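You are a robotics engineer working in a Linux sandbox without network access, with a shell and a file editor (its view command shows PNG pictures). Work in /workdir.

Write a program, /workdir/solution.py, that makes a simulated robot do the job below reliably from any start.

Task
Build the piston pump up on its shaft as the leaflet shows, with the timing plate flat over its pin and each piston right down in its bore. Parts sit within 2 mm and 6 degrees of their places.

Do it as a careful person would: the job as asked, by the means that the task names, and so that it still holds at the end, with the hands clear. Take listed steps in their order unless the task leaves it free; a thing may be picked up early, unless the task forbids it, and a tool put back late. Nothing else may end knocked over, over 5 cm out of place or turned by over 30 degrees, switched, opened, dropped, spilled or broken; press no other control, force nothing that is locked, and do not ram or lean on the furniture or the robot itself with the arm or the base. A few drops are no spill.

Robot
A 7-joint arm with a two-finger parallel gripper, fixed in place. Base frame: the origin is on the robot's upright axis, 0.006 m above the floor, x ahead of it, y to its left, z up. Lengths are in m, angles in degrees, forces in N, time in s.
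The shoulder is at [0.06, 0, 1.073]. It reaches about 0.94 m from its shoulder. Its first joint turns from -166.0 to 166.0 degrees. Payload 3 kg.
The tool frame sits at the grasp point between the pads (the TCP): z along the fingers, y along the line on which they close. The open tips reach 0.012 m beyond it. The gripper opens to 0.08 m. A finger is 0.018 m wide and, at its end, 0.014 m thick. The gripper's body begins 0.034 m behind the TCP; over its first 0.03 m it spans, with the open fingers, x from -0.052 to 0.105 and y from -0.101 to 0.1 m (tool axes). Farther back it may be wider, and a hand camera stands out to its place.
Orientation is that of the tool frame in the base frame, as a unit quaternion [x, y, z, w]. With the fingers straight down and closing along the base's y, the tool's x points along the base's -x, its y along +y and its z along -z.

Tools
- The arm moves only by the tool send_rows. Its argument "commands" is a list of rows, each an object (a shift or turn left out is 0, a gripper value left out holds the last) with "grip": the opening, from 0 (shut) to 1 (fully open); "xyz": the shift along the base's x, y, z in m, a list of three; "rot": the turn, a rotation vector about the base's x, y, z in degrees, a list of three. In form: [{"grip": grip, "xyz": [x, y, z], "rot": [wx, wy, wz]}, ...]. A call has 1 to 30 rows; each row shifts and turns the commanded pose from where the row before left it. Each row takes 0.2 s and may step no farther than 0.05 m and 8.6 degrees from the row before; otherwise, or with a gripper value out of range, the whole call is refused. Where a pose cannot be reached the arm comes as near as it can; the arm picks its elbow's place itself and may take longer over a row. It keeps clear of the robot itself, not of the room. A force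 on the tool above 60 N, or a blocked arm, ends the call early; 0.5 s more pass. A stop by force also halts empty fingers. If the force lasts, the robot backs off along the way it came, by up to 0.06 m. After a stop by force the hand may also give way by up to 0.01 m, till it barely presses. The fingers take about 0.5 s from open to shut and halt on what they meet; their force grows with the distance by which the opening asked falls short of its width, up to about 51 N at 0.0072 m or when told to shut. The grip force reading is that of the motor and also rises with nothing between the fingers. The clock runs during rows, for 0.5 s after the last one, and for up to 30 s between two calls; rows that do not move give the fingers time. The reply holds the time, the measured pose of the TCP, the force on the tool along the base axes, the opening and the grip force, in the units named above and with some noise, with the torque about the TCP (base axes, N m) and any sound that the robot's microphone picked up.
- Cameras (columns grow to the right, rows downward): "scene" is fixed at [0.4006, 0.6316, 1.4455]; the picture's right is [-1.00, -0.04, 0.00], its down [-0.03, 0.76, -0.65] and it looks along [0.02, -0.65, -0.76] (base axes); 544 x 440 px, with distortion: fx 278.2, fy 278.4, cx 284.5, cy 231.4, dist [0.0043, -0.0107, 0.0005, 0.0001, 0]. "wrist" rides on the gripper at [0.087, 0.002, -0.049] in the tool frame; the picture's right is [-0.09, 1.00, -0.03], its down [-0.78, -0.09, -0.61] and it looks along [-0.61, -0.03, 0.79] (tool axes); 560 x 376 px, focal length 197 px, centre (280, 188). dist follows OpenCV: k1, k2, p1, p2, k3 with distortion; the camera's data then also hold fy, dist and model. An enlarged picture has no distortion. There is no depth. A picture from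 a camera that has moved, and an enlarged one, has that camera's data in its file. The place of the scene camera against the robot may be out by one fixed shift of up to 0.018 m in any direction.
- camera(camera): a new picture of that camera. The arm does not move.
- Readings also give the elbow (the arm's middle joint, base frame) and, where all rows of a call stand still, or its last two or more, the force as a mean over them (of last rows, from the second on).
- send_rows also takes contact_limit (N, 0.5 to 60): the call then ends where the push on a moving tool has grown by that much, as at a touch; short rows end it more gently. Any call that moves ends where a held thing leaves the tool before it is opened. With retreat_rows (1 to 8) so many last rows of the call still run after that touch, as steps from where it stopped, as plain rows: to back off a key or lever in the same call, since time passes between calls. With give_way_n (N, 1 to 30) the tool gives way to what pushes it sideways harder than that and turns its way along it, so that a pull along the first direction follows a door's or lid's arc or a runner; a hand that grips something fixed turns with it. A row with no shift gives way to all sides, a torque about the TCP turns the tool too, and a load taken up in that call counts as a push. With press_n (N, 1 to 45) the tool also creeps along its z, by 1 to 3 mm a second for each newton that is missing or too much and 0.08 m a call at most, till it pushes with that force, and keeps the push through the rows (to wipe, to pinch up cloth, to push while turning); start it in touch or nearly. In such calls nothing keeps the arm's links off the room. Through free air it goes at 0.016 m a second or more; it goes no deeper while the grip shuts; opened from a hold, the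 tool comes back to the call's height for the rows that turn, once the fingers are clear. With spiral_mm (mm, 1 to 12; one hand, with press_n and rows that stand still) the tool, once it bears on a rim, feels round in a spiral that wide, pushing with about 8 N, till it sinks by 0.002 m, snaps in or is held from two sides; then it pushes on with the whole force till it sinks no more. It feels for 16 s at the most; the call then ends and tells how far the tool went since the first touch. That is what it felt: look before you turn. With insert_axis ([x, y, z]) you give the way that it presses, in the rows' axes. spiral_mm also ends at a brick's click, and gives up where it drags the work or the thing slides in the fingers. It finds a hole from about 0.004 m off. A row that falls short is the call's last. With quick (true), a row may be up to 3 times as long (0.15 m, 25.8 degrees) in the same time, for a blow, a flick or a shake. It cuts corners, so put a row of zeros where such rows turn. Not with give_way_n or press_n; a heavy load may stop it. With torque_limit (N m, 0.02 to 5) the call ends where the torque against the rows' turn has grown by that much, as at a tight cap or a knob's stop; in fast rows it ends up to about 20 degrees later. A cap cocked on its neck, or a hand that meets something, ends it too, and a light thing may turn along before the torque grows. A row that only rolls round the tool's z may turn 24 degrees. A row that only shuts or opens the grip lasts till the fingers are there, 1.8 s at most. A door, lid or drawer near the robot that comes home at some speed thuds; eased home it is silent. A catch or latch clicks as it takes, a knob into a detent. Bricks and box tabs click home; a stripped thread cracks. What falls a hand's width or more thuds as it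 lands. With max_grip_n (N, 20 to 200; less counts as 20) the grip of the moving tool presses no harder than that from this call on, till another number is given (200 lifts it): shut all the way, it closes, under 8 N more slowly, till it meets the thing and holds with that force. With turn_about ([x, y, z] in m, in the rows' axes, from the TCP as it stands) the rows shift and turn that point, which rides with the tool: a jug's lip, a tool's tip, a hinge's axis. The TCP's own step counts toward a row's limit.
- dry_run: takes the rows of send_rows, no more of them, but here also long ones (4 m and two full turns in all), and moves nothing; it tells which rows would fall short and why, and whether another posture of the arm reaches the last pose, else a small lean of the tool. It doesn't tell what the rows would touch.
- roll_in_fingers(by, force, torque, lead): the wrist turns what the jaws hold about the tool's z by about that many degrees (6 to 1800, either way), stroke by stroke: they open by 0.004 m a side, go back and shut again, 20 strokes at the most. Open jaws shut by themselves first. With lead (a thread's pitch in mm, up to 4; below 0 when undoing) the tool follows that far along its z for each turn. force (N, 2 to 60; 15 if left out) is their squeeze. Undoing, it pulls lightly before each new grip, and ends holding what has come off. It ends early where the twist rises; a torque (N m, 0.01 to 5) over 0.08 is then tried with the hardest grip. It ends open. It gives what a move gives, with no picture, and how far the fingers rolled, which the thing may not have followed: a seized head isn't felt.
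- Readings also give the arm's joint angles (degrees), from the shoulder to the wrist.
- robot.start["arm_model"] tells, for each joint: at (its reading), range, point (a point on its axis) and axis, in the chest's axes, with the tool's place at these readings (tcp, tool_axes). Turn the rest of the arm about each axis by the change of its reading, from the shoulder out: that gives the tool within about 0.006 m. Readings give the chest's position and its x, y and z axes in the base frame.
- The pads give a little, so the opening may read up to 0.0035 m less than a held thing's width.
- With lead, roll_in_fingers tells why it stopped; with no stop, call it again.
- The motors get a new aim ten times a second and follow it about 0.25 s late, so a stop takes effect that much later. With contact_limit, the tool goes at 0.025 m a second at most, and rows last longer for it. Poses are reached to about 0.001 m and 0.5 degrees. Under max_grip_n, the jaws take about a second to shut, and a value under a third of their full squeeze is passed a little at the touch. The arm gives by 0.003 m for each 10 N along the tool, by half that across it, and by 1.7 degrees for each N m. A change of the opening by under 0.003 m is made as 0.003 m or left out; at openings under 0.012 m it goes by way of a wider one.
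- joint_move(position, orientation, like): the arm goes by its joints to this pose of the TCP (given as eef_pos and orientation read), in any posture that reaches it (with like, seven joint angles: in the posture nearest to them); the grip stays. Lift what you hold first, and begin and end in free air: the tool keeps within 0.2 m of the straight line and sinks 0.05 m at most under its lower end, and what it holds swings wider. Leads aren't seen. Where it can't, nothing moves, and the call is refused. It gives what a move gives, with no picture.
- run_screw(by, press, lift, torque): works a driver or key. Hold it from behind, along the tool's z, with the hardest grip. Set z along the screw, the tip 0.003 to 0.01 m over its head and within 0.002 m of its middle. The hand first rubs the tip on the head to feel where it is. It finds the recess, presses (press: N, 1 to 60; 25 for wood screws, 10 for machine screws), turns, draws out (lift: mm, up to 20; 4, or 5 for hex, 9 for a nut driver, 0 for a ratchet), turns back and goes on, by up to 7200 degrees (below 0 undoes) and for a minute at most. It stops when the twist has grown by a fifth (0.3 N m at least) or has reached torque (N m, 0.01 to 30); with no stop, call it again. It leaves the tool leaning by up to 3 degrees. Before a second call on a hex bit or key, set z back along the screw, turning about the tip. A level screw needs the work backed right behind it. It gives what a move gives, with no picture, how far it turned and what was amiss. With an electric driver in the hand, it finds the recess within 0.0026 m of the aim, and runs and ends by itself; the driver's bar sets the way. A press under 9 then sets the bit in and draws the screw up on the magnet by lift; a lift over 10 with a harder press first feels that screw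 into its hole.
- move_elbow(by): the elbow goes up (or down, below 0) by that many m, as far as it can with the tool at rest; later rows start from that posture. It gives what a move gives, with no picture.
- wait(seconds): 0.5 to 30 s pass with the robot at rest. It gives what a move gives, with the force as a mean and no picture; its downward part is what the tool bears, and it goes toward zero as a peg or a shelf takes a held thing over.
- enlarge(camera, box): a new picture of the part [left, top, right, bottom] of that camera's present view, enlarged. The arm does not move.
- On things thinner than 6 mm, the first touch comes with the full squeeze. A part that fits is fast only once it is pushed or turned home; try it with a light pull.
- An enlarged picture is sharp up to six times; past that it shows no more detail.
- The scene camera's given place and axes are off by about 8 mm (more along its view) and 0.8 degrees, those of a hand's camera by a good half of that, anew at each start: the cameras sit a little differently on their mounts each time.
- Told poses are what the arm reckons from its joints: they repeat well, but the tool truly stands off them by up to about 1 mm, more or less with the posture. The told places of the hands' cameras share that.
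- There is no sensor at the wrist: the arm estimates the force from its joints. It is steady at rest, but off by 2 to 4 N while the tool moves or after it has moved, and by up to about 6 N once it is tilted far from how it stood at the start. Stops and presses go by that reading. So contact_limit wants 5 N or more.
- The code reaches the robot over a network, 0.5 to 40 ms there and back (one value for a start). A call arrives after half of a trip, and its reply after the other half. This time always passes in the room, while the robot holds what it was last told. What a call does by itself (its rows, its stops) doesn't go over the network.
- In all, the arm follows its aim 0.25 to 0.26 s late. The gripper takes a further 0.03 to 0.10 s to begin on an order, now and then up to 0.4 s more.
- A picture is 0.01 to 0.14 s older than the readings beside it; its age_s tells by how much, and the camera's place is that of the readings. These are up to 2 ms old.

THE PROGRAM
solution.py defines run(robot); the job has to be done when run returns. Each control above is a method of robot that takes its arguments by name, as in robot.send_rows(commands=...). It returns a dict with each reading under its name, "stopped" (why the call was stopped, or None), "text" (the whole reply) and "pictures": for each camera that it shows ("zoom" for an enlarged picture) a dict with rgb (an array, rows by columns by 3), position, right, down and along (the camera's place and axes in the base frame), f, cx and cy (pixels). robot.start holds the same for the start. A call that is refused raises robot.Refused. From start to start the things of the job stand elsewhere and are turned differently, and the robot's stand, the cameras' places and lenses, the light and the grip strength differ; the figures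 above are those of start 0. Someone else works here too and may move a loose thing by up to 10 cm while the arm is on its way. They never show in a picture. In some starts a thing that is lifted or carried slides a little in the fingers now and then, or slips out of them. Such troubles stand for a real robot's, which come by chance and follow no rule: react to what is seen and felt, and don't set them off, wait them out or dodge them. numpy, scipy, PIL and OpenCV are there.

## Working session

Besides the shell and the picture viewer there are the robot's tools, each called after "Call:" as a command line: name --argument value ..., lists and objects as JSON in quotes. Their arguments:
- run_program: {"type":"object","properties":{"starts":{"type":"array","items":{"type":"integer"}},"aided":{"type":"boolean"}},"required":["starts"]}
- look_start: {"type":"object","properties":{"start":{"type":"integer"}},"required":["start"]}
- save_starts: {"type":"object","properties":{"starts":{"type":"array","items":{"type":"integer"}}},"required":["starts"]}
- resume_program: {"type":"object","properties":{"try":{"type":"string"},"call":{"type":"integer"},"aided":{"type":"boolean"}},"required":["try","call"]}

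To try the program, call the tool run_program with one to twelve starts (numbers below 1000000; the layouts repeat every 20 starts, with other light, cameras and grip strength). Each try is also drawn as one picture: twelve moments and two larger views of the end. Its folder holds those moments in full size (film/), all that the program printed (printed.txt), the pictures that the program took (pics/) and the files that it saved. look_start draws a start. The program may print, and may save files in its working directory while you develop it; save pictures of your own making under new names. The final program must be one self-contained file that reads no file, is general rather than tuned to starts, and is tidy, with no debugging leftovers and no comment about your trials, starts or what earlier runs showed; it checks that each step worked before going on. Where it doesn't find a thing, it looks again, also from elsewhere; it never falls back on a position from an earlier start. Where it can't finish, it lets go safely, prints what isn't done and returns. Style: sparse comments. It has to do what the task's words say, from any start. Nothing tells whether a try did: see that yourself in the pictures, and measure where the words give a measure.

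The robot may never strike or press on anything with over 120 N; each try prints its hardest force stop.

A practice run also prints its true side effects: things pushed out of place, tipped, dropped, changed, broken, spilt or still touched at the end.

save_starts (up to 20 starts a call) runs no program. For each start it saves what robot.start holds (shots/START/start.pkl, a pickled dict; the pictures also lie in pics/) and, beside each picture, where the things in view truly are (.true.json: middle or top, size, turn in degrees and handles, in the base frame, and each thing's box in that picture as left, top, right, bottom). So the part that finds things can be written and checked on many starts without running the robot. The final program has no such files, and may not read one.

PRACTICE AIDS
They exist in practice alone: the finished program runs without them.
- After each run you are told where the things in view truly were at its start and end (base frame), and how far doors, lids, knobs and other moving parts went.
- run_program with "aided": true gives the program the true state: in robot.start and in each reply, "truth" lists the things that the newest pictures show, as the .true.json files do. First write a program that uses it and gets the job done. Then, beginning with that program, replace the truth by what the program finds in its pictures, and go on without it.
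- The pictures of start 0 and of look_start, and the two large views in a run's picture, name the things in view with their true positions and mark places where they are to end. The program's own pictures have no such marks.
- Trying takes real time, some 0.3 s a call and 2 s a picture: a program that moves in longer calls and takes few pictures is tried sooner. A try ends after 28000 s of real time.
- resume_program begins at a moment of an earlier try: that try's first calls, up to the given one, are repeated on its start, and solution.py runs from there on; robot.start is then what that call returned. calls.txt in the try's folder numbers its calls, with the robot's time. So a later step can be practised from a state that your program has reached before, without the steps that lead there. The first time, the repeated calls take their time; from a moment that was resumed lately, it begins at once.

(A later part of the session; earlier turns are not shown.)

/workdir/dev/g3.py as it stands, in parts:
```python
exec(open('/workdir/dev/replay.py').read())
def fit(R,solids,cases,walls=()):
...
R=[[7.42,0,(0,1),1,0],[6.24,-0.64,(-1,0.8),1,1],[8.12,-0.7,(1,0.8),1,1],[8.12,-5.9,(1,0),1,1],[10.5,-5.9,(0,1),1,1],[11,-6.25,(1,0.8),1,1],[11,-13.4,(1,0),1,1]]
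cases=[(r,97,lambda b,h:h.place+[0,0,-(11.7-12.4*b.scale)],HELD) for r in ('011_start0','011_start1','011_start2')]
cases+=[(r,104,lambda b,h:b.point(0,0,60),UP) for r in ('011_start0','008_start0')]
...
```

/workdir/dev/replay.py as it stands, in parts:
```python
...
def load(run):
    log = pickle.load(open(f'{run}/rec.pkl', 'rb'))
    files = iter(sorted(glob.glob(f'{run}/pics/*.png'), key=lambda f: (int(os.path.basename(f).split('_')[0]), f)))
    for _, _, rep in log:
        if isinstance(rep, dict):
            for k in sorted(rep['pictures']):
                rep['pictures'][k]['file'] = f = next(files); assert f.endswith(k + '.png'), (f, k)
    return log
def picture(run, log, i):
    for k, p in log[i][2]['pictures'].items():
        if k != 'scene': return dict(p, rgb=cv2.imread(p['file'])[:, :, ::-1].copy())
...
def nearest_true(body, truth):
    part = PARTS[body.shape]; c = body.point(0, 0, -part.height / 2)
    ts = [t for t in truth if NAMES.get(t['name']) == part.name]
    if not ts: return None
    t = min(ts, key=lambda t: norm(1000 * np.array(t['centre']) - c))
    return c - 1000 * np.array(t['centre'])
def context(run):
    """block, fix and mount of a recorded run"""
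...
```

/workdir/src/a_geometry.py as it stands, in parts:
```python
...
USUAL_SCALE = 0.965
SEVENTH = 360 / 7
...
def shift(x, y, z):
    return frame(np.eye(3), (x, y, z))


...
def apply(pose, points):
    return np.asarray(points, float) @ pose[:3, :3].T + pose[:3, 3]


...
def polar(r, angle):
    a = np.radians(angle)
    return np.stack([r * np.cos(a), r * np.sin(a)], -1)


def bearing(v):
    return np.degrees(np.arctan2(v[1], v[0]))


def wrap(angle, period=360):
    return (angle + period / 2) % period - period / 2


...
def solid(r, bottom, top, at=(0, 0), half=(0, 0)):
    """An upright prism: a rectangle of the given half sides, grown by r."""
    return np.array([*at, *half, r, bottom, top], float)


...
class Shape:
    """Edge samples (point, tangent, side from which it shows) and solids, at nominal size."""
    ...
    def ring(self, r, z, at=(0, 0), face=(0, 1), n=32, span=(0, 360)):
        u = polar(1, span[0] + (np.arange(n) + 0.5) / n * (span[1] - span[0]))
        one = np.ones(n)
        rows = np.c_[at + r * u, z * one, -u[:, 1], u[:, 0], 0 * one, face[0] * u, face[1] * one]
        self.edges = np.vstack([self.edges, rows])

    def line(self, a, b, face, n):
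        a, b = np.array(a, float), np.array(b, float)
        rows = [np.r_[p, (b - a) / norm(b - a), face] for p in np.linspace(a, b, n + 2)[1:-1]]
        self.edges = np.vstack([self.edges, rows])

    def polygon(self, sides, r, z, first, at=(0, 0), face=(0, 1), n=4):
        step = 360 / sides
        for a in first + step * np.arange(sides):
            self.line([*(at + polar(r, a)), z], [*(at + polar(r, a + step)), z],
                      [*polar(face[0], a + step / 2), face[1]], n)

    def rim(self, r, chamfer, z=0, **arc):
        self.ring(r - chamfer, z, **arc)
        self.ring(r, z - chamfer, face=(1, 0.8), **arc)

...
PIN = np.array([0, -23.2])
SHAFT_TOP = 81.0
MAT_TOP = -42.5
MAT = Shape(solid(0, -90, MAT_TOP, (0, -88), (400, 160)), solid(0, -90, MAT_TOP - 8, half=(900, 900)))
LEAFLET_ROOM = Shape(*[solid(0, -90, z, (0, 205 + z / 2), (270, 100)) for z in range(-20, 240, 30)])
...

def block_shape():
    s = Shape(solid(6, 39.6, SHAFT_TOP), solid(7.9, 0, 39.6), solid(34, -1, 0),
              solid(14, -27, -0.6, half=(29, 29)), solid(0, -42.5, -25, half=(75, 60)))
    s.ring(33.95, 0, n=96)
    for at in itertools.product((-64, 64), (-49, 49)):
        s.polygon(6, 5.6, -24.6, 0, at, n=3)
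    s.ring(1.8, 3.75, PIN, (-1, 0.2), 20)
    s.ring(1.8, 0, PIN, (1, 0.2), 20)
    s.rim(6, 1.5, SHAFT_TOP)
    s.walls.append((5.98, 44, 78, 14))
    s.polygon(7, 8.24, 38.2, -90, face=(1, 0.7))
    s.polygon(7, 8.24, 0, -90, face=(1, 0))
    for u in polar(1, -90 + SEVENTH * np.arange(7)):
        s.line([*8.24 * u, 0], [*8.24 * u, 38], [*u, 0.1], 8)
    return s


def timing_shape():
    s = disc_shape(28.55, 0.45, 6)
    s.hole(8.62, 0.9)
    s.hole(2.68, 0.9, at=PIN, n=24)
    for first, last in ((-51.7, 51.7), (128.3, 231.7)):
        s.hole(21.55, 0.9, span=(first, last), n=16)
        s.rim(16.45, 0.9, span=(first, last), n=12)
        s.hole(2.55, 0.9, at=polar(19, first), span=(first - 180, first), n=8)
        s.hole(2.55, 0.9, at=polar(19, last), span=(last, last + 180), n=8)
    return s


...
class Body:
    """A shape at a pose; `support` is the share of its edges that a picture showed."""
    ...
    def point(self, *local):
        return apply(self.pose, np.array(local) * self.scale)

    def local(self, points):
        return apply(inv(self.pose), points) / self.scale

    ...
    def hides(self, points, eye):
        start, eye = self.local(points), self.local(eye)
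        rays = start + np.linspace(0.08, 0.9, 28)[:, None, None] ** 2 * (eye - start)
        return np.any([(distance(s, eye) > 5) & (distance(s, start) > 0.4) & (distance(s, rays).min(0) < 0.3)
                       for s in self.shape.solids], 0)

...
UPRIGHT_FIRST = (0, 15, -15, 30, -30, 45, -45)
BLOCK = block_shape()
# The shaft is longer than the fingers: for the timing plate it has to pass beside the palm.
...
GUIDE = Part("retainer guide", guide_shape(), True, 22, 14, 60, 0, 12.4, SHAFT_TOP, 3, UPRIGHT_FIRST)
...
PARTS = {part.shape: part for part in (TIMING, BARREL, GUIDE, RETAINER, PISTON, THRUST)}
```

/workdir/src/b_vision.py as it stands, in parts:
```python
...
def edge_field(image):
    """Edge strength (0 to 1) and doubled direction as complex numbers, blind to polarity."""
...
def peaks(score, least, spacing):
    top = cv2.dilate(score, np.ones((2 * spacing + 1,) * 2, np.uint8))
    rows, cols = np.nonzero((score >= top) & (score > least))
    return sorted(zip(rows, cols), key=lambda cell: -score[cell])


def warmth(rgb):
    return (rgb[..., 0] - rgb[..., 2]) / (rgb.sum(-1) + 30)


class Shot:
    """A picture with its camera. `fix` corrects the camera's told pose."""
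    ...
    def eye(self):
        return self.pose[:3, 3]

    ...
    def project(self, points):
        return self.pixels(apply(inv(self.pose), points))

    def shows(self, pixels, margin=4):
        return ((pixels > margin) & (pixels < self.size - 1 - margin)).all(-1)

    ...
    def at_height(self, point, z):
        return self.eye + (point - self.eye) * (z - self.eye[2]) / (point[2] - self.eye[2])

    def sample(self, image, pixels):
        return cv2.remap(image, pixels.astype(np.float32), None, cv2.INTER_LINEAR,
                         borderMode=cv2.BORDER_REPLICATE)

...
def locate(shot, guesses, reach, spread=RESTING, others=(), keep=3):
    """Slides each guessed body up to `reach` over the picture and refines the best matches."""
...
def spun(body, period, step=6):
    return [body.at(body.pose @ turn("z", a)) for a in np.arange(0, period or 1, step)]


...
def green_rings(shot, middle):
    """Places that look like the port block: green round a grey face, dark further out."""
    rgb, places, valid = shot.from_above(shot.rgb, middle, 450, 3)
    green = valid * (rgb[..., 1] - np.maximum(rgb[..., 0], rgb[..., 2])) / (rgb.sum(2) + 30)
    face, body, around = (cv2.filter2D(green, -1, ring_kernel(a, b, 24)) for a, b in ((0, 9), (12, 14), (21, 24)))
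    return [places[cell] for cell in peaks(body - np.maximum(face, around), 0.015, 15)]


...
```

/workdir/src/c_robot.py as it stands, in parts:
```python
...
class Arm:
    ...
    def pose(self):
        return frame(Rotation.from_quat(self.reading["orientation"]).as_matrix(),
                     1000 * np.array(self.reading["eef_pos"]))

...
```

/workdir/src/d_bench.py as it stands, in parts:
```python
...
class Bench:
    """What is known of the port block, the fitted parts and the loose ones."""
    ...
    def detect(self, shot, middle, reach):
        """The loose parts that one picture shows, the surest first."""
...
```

View /workdir/dev/m.png

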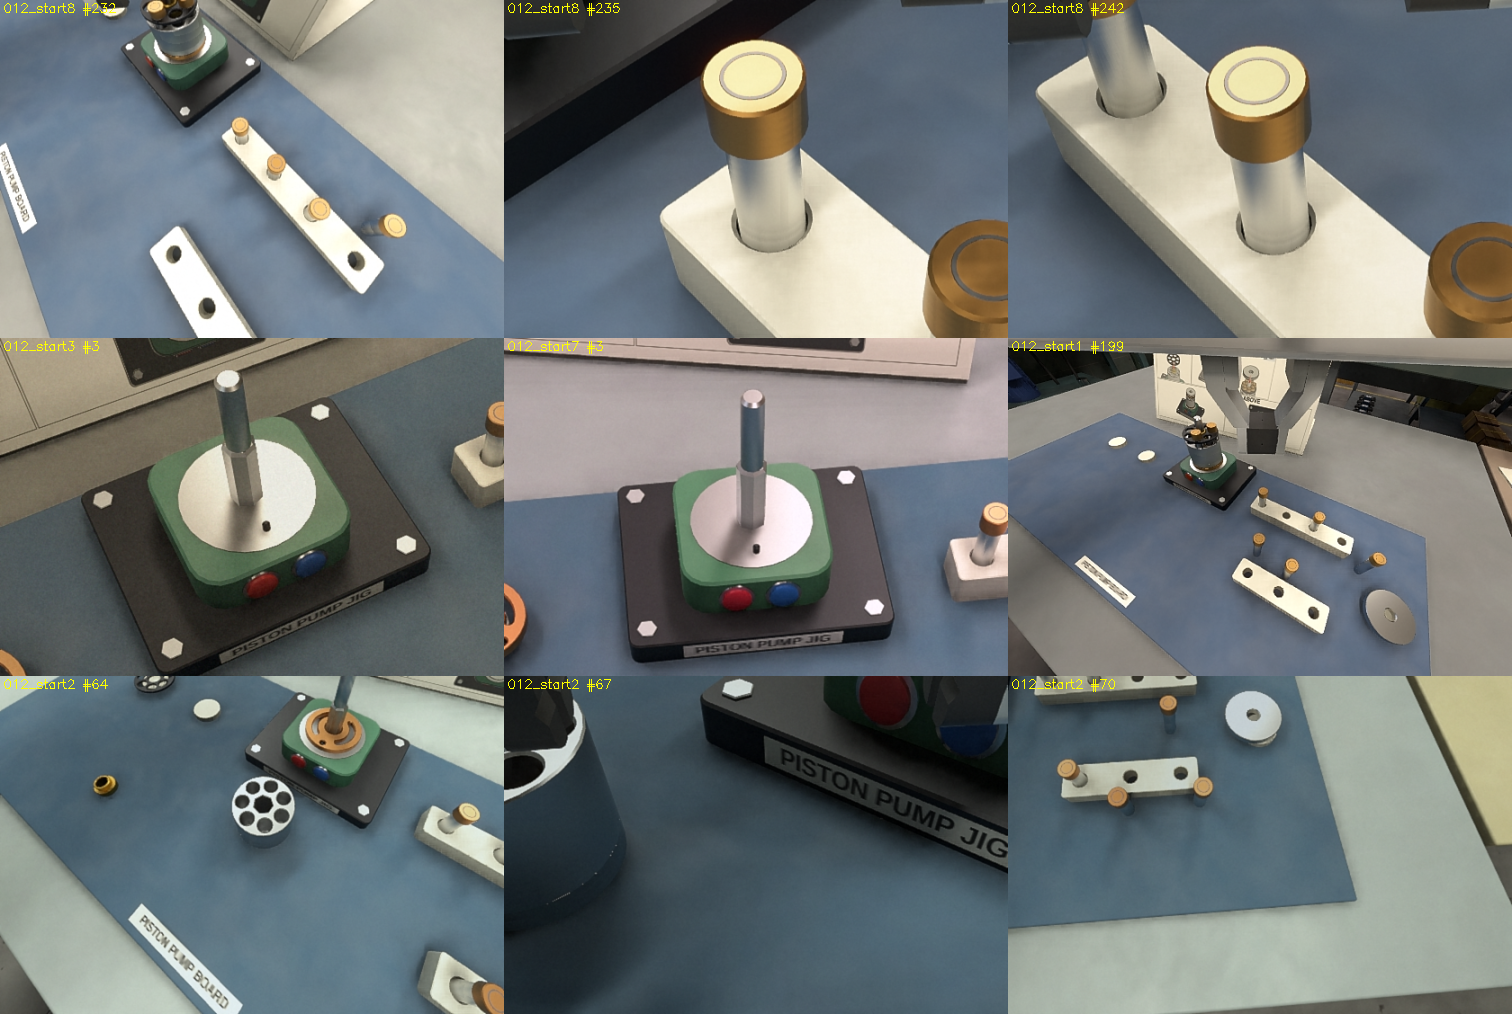

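```bash
cd /workdir && cat > dev/g4.py <<'E'
exec(open('/workdir/dev/replay.py').read())
# edge energy over (offset, z) for the jig's straight edges
shots=[]
for run in ('011_start0','012_start1','012_start2','012_start4','012_start5','012_start6','012_start8'):
    log,block,shot,hand=context(run)
    shots+=[(shot(i),block,hand(i)) for i in range(6,28,3) if log[i][0]=='enlarge']
ims=[]
for name,axis,rng,zr,half in (('plate x',0,(70,80),(-32,-22),50),('plate y',1,(55,65),(-32,-22),65),('body x',0,(37,47),(-7,3),25),('body y',1,(37,47),(-7,3),25)):
    d,z=np.meshgrid(np.arange(*rng,0.1),np.arange(*zr,0.1)); acc=0
    for s,b,h in shots:
        g=abs(edge_field(s.image))
        for side in (-1,1):
            for t in np.linspace(-half,half,9):
                p=np.dstack([side*d,t+0*d,z] if axis==0 else [t+0*d,side*d,z])
                w=apply(b.pose,p*b.scale); c=w[-1:,-1]
                if b.hides(c,s.eye)[0] or h.hides(c,s.eye)[0]: continue
                u=s.project(w); acc=acc+s.sample(g,u)*s.shows(u)
    acc=(acc/acc.max()).astype(np.float32)
    print(name,[(round(d[c],1),round(z[c],1),round(float(acc[c]),2)) for c in peaks(acc,0.5,4)[:4]])
E
python3 dev/g4.py
```

```text
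plate x [(np.float64(74.1), np.float64(-25.6), 1.0), (np.float64(75.1), np.float64(-27.2), 0.96)]
plate y [(np.float64(59.2), np.float64(-25.4), 1.0), (np.float64(60.2), np.float64(-27.2), 0.94)]
body x [(np.float64(42.1), np.float64(-2.8), 1.0), (np.float64(40.6), np.float64(-0.5), 0.95)]
body y [(np.float64(42.0), np.float64(-2.9), 1.0), (np.float64(40.6), np.float64(-0.6), 0.91)]
```

```bash
cd /workdir && python3 - <<'E'
p='src/a_geometry.py'; s=open(p).read()
old=s[s.index("def block_shape"):s.index("def timing_shape")]
s=s.replace(old,'''def block_shape(close):
    """From afar the jig's outline tells how the block is turned; close by, its spline and pin."""
    s = Shape(solid(6, 39.6, SHAFT_TOP), solid(7.9, 0, 39.6), solid(34, -1, 0),
              solid(13, -27, -0.6, half=(29, 29)), solid(0, MAT_TOP, JIG_TOP, half=(75, 60)))
    s.ring(33.95, 0, n=96)
    s.rim(6, 1.5, SHAFT_TOP)
    s.walls.append((5.98, 44, 78, 14))
    for at in itertools.product((-64, 64), (-49, 49)):
        s.polygon(6, 5.6, -24.6, 0, at, n=3)
    if close:
        s.ring(1.8, 3.75, PIN, (-1, 0.2), 20)
        s.ring(1.8, 0, PIN, (1, 0.2), 20)
        s.polygon(7, 8.24, 38.2, -90, face=(1, 0.7))
        s.polygon(7, 8.24, 0, -90, face=(1, 0))
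        for u in polar(1, -90 + SEVENTH * np.arange(7)):
            s.line([*8.24 * u, 0], [*8.24 * u, 38], [*u, 0.1], 8)
    else:
        for (x, y, z), side in itertools.product(((74.1, 59.2, JIG_TOP), (40.6, 40.6, -0.6)), (-1, 1)):
            s.line([side * x, -0.8 * y, z], [side * x, 0.8 * y, z], [0, 0, 1], 20)
            s.line([-0.8 * x, side * y, z], [0.8 * x, side * y, z], [0, 0, 1], 20)
    return s


''').replace("MAT_TOP = -42.5\n","JIG_TOP = -25.5\nMAT_TOP = -42.5\n").replace("BLOCK = block_shape()","BLOCK, BLOCK_FROM_AFAR = block_shape(True), block_shape(False)")
open(p,'w').write(s)
E
cat > dev/g5.py <<'E'
exec(open('/workdir/dev/replay.py').read())
for run in ['011_start0']+['012_start%d'%i for i in range(1,9)]:
    run='/workdir/runs/'+run; log=load(run)
    w=Shot(picture(run,log,2),np.eye(4)); z=Shot(picture(run,log,3),np.eye(4))
    places=green_rings(w,np.r_[polar(620,25),790]); t=time.time()
    gs=[g for dz in (-20,-10,0,10,20) for g in spun(Body(BLOCK_FROM_AFAR,shift(*w.at_height(places[0],790+dz)),USUAL_SCALE),180,4)]
    b=locate(z,gs,25,(30,30,15,.5,.5,5))
    other=locate(z,[g for g in gs if abs(wrap(bearing(g.pose[:,0])-bearing(b.pose[:,0]),180))>15],25,(30,30,15,.5,.5,5))
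    print(run[-6:],len(places),b.place,round(wrap(bearing(b.pose[:,0]),180),1),round(b.support,2),round(other.support,2),round(time.time()-t,1))
E
python3 dev/g5.py; cat dev/r1.py
```

```text
start0 3 [705.66 317.42 791.4 ] -50.0 0.82 0.56 2.3
start1 1 [656.26 270.47 793.07] -55.8 0.82 0.55 2.6
start2 3 [513.22 458.7  794.58] -38.7 0.81 0.5 2.5
start3 3 [572.67 298.45 807.1 ] -37.1 0.81 0.54 2.4
start4 2 [509.32 505.17 786.54] -35.1 0.75 0.49 2.8
start5 3 [704.87 229.76 779.86] -59.3 0.79 0.52 2.7
start6 6 [608.09 239.08 789.06] -43.8 0.83 0.54 3.1
start7 4 [693.38 293.8  775.49] -58.3 0.83 0.56 2.7
start8 2 [635.58 394.46 773.23] -37.7 0.8 0.55 2.6
exec(open('/workdir/dev/replay.py').read())
for run in sys.argv[1:]:
    robot=Replay(run); arm = Arm(robot); eye = Eye(robot, arm); b = Bench(arm, eye)
    t=time.time(); b.find_block(); print(time.time()-t); b.calibrate(); print(time.time()-t)
    ims=[]; det=b.detect
    def detect(shot,*a):
        f=det(shot,*a); ims.append(overlay(shot,[x for x in f if x.support>0.3],k=0.7)); return f
    b.detect=detect
    b.survey(); print(time.time()-t)
    for part in PARTS.values():
        L=[(x.support,nearest_true(x,robot.start['truth'])) for x in b.loose if x.shape is part.shape]
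        print(part.name,'good',[round(s,2) for s,e in L if norm(e)<5],'err',np.max([abs(e) for s,e in L if norm(e)<5]+[np.zeros(3)],0),'bad',sorted([round(s,2) for s,e in L if norm(e)>=5])[::-1][:8])
    sheet(ims,4)
```

```bash
cd /workdir && cat > dev/g6.py <<'E'
exec(open('/workdir/dev/replay.py').read())
import collections
stats=collections.defaultdict(list)
def colour(shot, body):
    part = PARTS[body.shape]
    r=part.width/2
    toward=bearing(body.local(shot.eye))+np.arange(-50,51,10)
    top=np.c_[polar(r-1.5,np.arange(0,360,15)),np.full(24,-6 if part is GUIDE else 0)]
    side=np.c_[polar(r,toward),np.full(11,-10 if part is GUIDE else -min(5,part.height/2))]
    return [float(np.median(warmth(shot.sample(shot.rgb,shot.project(apply(body.pose,body.scale*p))[None])))) for p in (top,side)]
for run in ['011_start0']+['012_start%d'%i for i in (1,2,4,5,6,8)]:
    log,block,shot,hand=context(run); truth=log[0][2]['truth']
    b=Bench(None,None); b.block=block
    idx=[i for i in range(28,40) if log[i][0]=='enlarge']
    for i,(x,y) in zip(idx,itertools.product((300,100,-100,-300),(-175,0))):
        s=shot(i)
        def looks_right(shot,body,least=0):
            e=nearest_true(body,truth)
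            if body.support>0.25: stats[PARTS[body.shape].name,norm(e)<5].append((round(body.support,2),*np.round(colour(shot,body),2).tolist(),run[-1],i,round(norm(e))))
            return False
        b.detect(s,block.point(x,y,MAT_TOP),1.2*norm((135,110)))
for k in sorted(stats):
    v=sorted(stats[k],reverse=not k[1]); a=np.array([x[:3] for x in v])
    print(k,len(v),'top',a[:,1].min(),a[:,1].max(),'side',a[:,2].min(),a[:,2].max(),v[:6])
E
time python3 dev/g6.py
```

```text
('barrel', np.False_) 2 top -0.05 0.02 side -0.06 -0.05 [(0.46, 0.02, -0.05, '1', 38, 343), (0.27, -0.05, -0.06, '0', 38, 23)]
('barrel', np.True_) 14 top -0.01 0.04 side -0.12 0.01 [(0.74, -0.01, -0.1, '2', 33, 1), (0.74, 0.0, -0.11, '6', 32, 2), (0.74, 0.01, -0.1, '8', 35, 2), (0.77, -0.0, -0.12, '2', 36, 0), (0.78, 0.04, -0.08, '1', 35, 2), (0.79, 0.02, -0.0, '1', 32, 1)]
('piston', np.False_) 30 top 0.08 0.36 side 0.17 0.43 [(0.6, 0.25, 0.28, '0', 38, 422), (0.55, 0.23, 0.25, '8', 30, 5), (0.55, 0.13, 0.28, '5', 33, 5), (0.54, 0.22, 0.28, '1', 33, 5), (0.51, 0.2, 0.22, '4', 33, 7), (0.48, 0.21, 0.25, '2', 38, 353)]
('piston', np.True_) 103 top 0.01 0.29 side 0.07 0.29 [(0.27, 0.2, 0.25, '4', 32, 3), (0.37, 0.01, 0.23, '2', 33, 3), (0.4, 0.21, 0.22, '4', 30, 2), (0.46, 0.23, 0.23, '6', 32, 1), (0.47, 0.22, 0.18, '4', 32, 4), (0.47, 0.27, 0.28, '5', 32, 2)]
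('retainer guide', np.False_) 98 top 0.04 0.25 side -0.14 0.27 [(0.49, 0.19, 0.04, '6', 29, 282), (0.48, 0.17, -0.04, '1', 32, 308), (0.47, 0.22, 0.2, '4', 30, 379), (0.47, 0.19, 0.08, '5', 29, 334), (0.47, 0.12, -0.08, '4', 32, 445), (0.46, 0.25, 0.26, '0', 30, 487)]
('retainer guide', np.True_) 21 top 0.12 0.33 side -0.08 0.24 [(0.35, 0.19, -0.08, '4', 36, 4), (0.59, 0.22, 0.23, '4', 38, 1), (0.61, 0.23, 0.19, '4', 35, 1), (0.63, 0.24, 0.24, '5', 32, 1), (0.68, 0.25, 0.17, '8', 35, 1), (0.69, 0.28, 0.17, '0', 35, 1)]
('retainer plate', np.False_) 52 top -0.09 0.27 side -0.11 0.32 [(0.41, 0.15, 0.26, '8', 35, 98), (0.39, 0.16, 0.32, '2', 35, 100), (0.38, 0.19, 0.29, '0', 38, 96), (0.38, 0.16, 0.28, '8', 35, 97), (0.36, 0.22, 0.29, '5', 35, 93), (0.36, 0.21, 0.25, '4', 35, 96)]
('retainer plate', np.True_) 33 top -0.02 0.03 side -0.17 -0.03 [(0.57, -0.0, -0.05, '4', 38, 2), (0.58, 0.0, -0.04, '4', 38, 5), (0.61, -0.01, -0.08, '5', 38, 2), (0.61, -0.0, -0.08, '5', 38, 3), (0.62, 0.02, -0.03, '0', 38, 3), (0.63, 0.02, -0.04, '0', 38, 1)]
('thrust plate', np.False_) 130 top -0.1 0.26 side -0.12 0.15 [(0.67, -0.03, -0.09, '5', 38, 577), (0.66, -0.02, -0.07, '8', 38, 592), (0.64, 0.18, 0.07, '4', 38, 496), (0.64, -0.02, -0.09, '5', 38, 577), (0.63, -0.02, -0.08, '2', 38, 597), (0.62, 0.22, 0.05, '5', 35, 483)]
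('thrust plate', np.True_) 30 top -0.02 0.03 side -0.15 -0.01 [(0.64, 0.03, -0.15, '5', 32, 2), (0.64, 0.03, -0.15, '5', 32, 5), (0.7, -0.01, -0.1, '5', 30, 1), (0.7, -0.01, -0.1, '5', 30, 1), (0.7, 0.0, -0.14, '6', 30, 1), (0.7, 0.0, -0.14, '6', 30, 1)]
('timing plate', np.False_) 96 top -0.1 0.21 side -0.18 0.25 [(0.72, 0.21, 0.24, '4', 35, 5), (0.55, 0.12, 0.25, '6', 35, 7), (0.53, -0.0, -0.05, '2', 38, 100), (0.5, -0.0, -0.05, '5', 38, 95), (0.48, 0.01, -0.03, '8', 38, 97), (0.48, 0.01, -0.04, '8', 38, 97)]
('timing plate', np.True_) 43 top 0.12 0.26 side 0.13 0.32 [(0.57, 0.12, 0.23, '6', 35, 2), (0.7, 0.2, 0.22, '4', 38, 4), (0.7, 0.21, 0.16, '4', 39, 1), (0.7, 0.21, 0.18, '4', 39, 2), (0.71, 0.2, 0.14, '6', 39, 3), (0.71, 0.2, 0.21, '4', 38, 2)]
real	0m54.878s
user	1m48.128s
sys	0m0.382s
```

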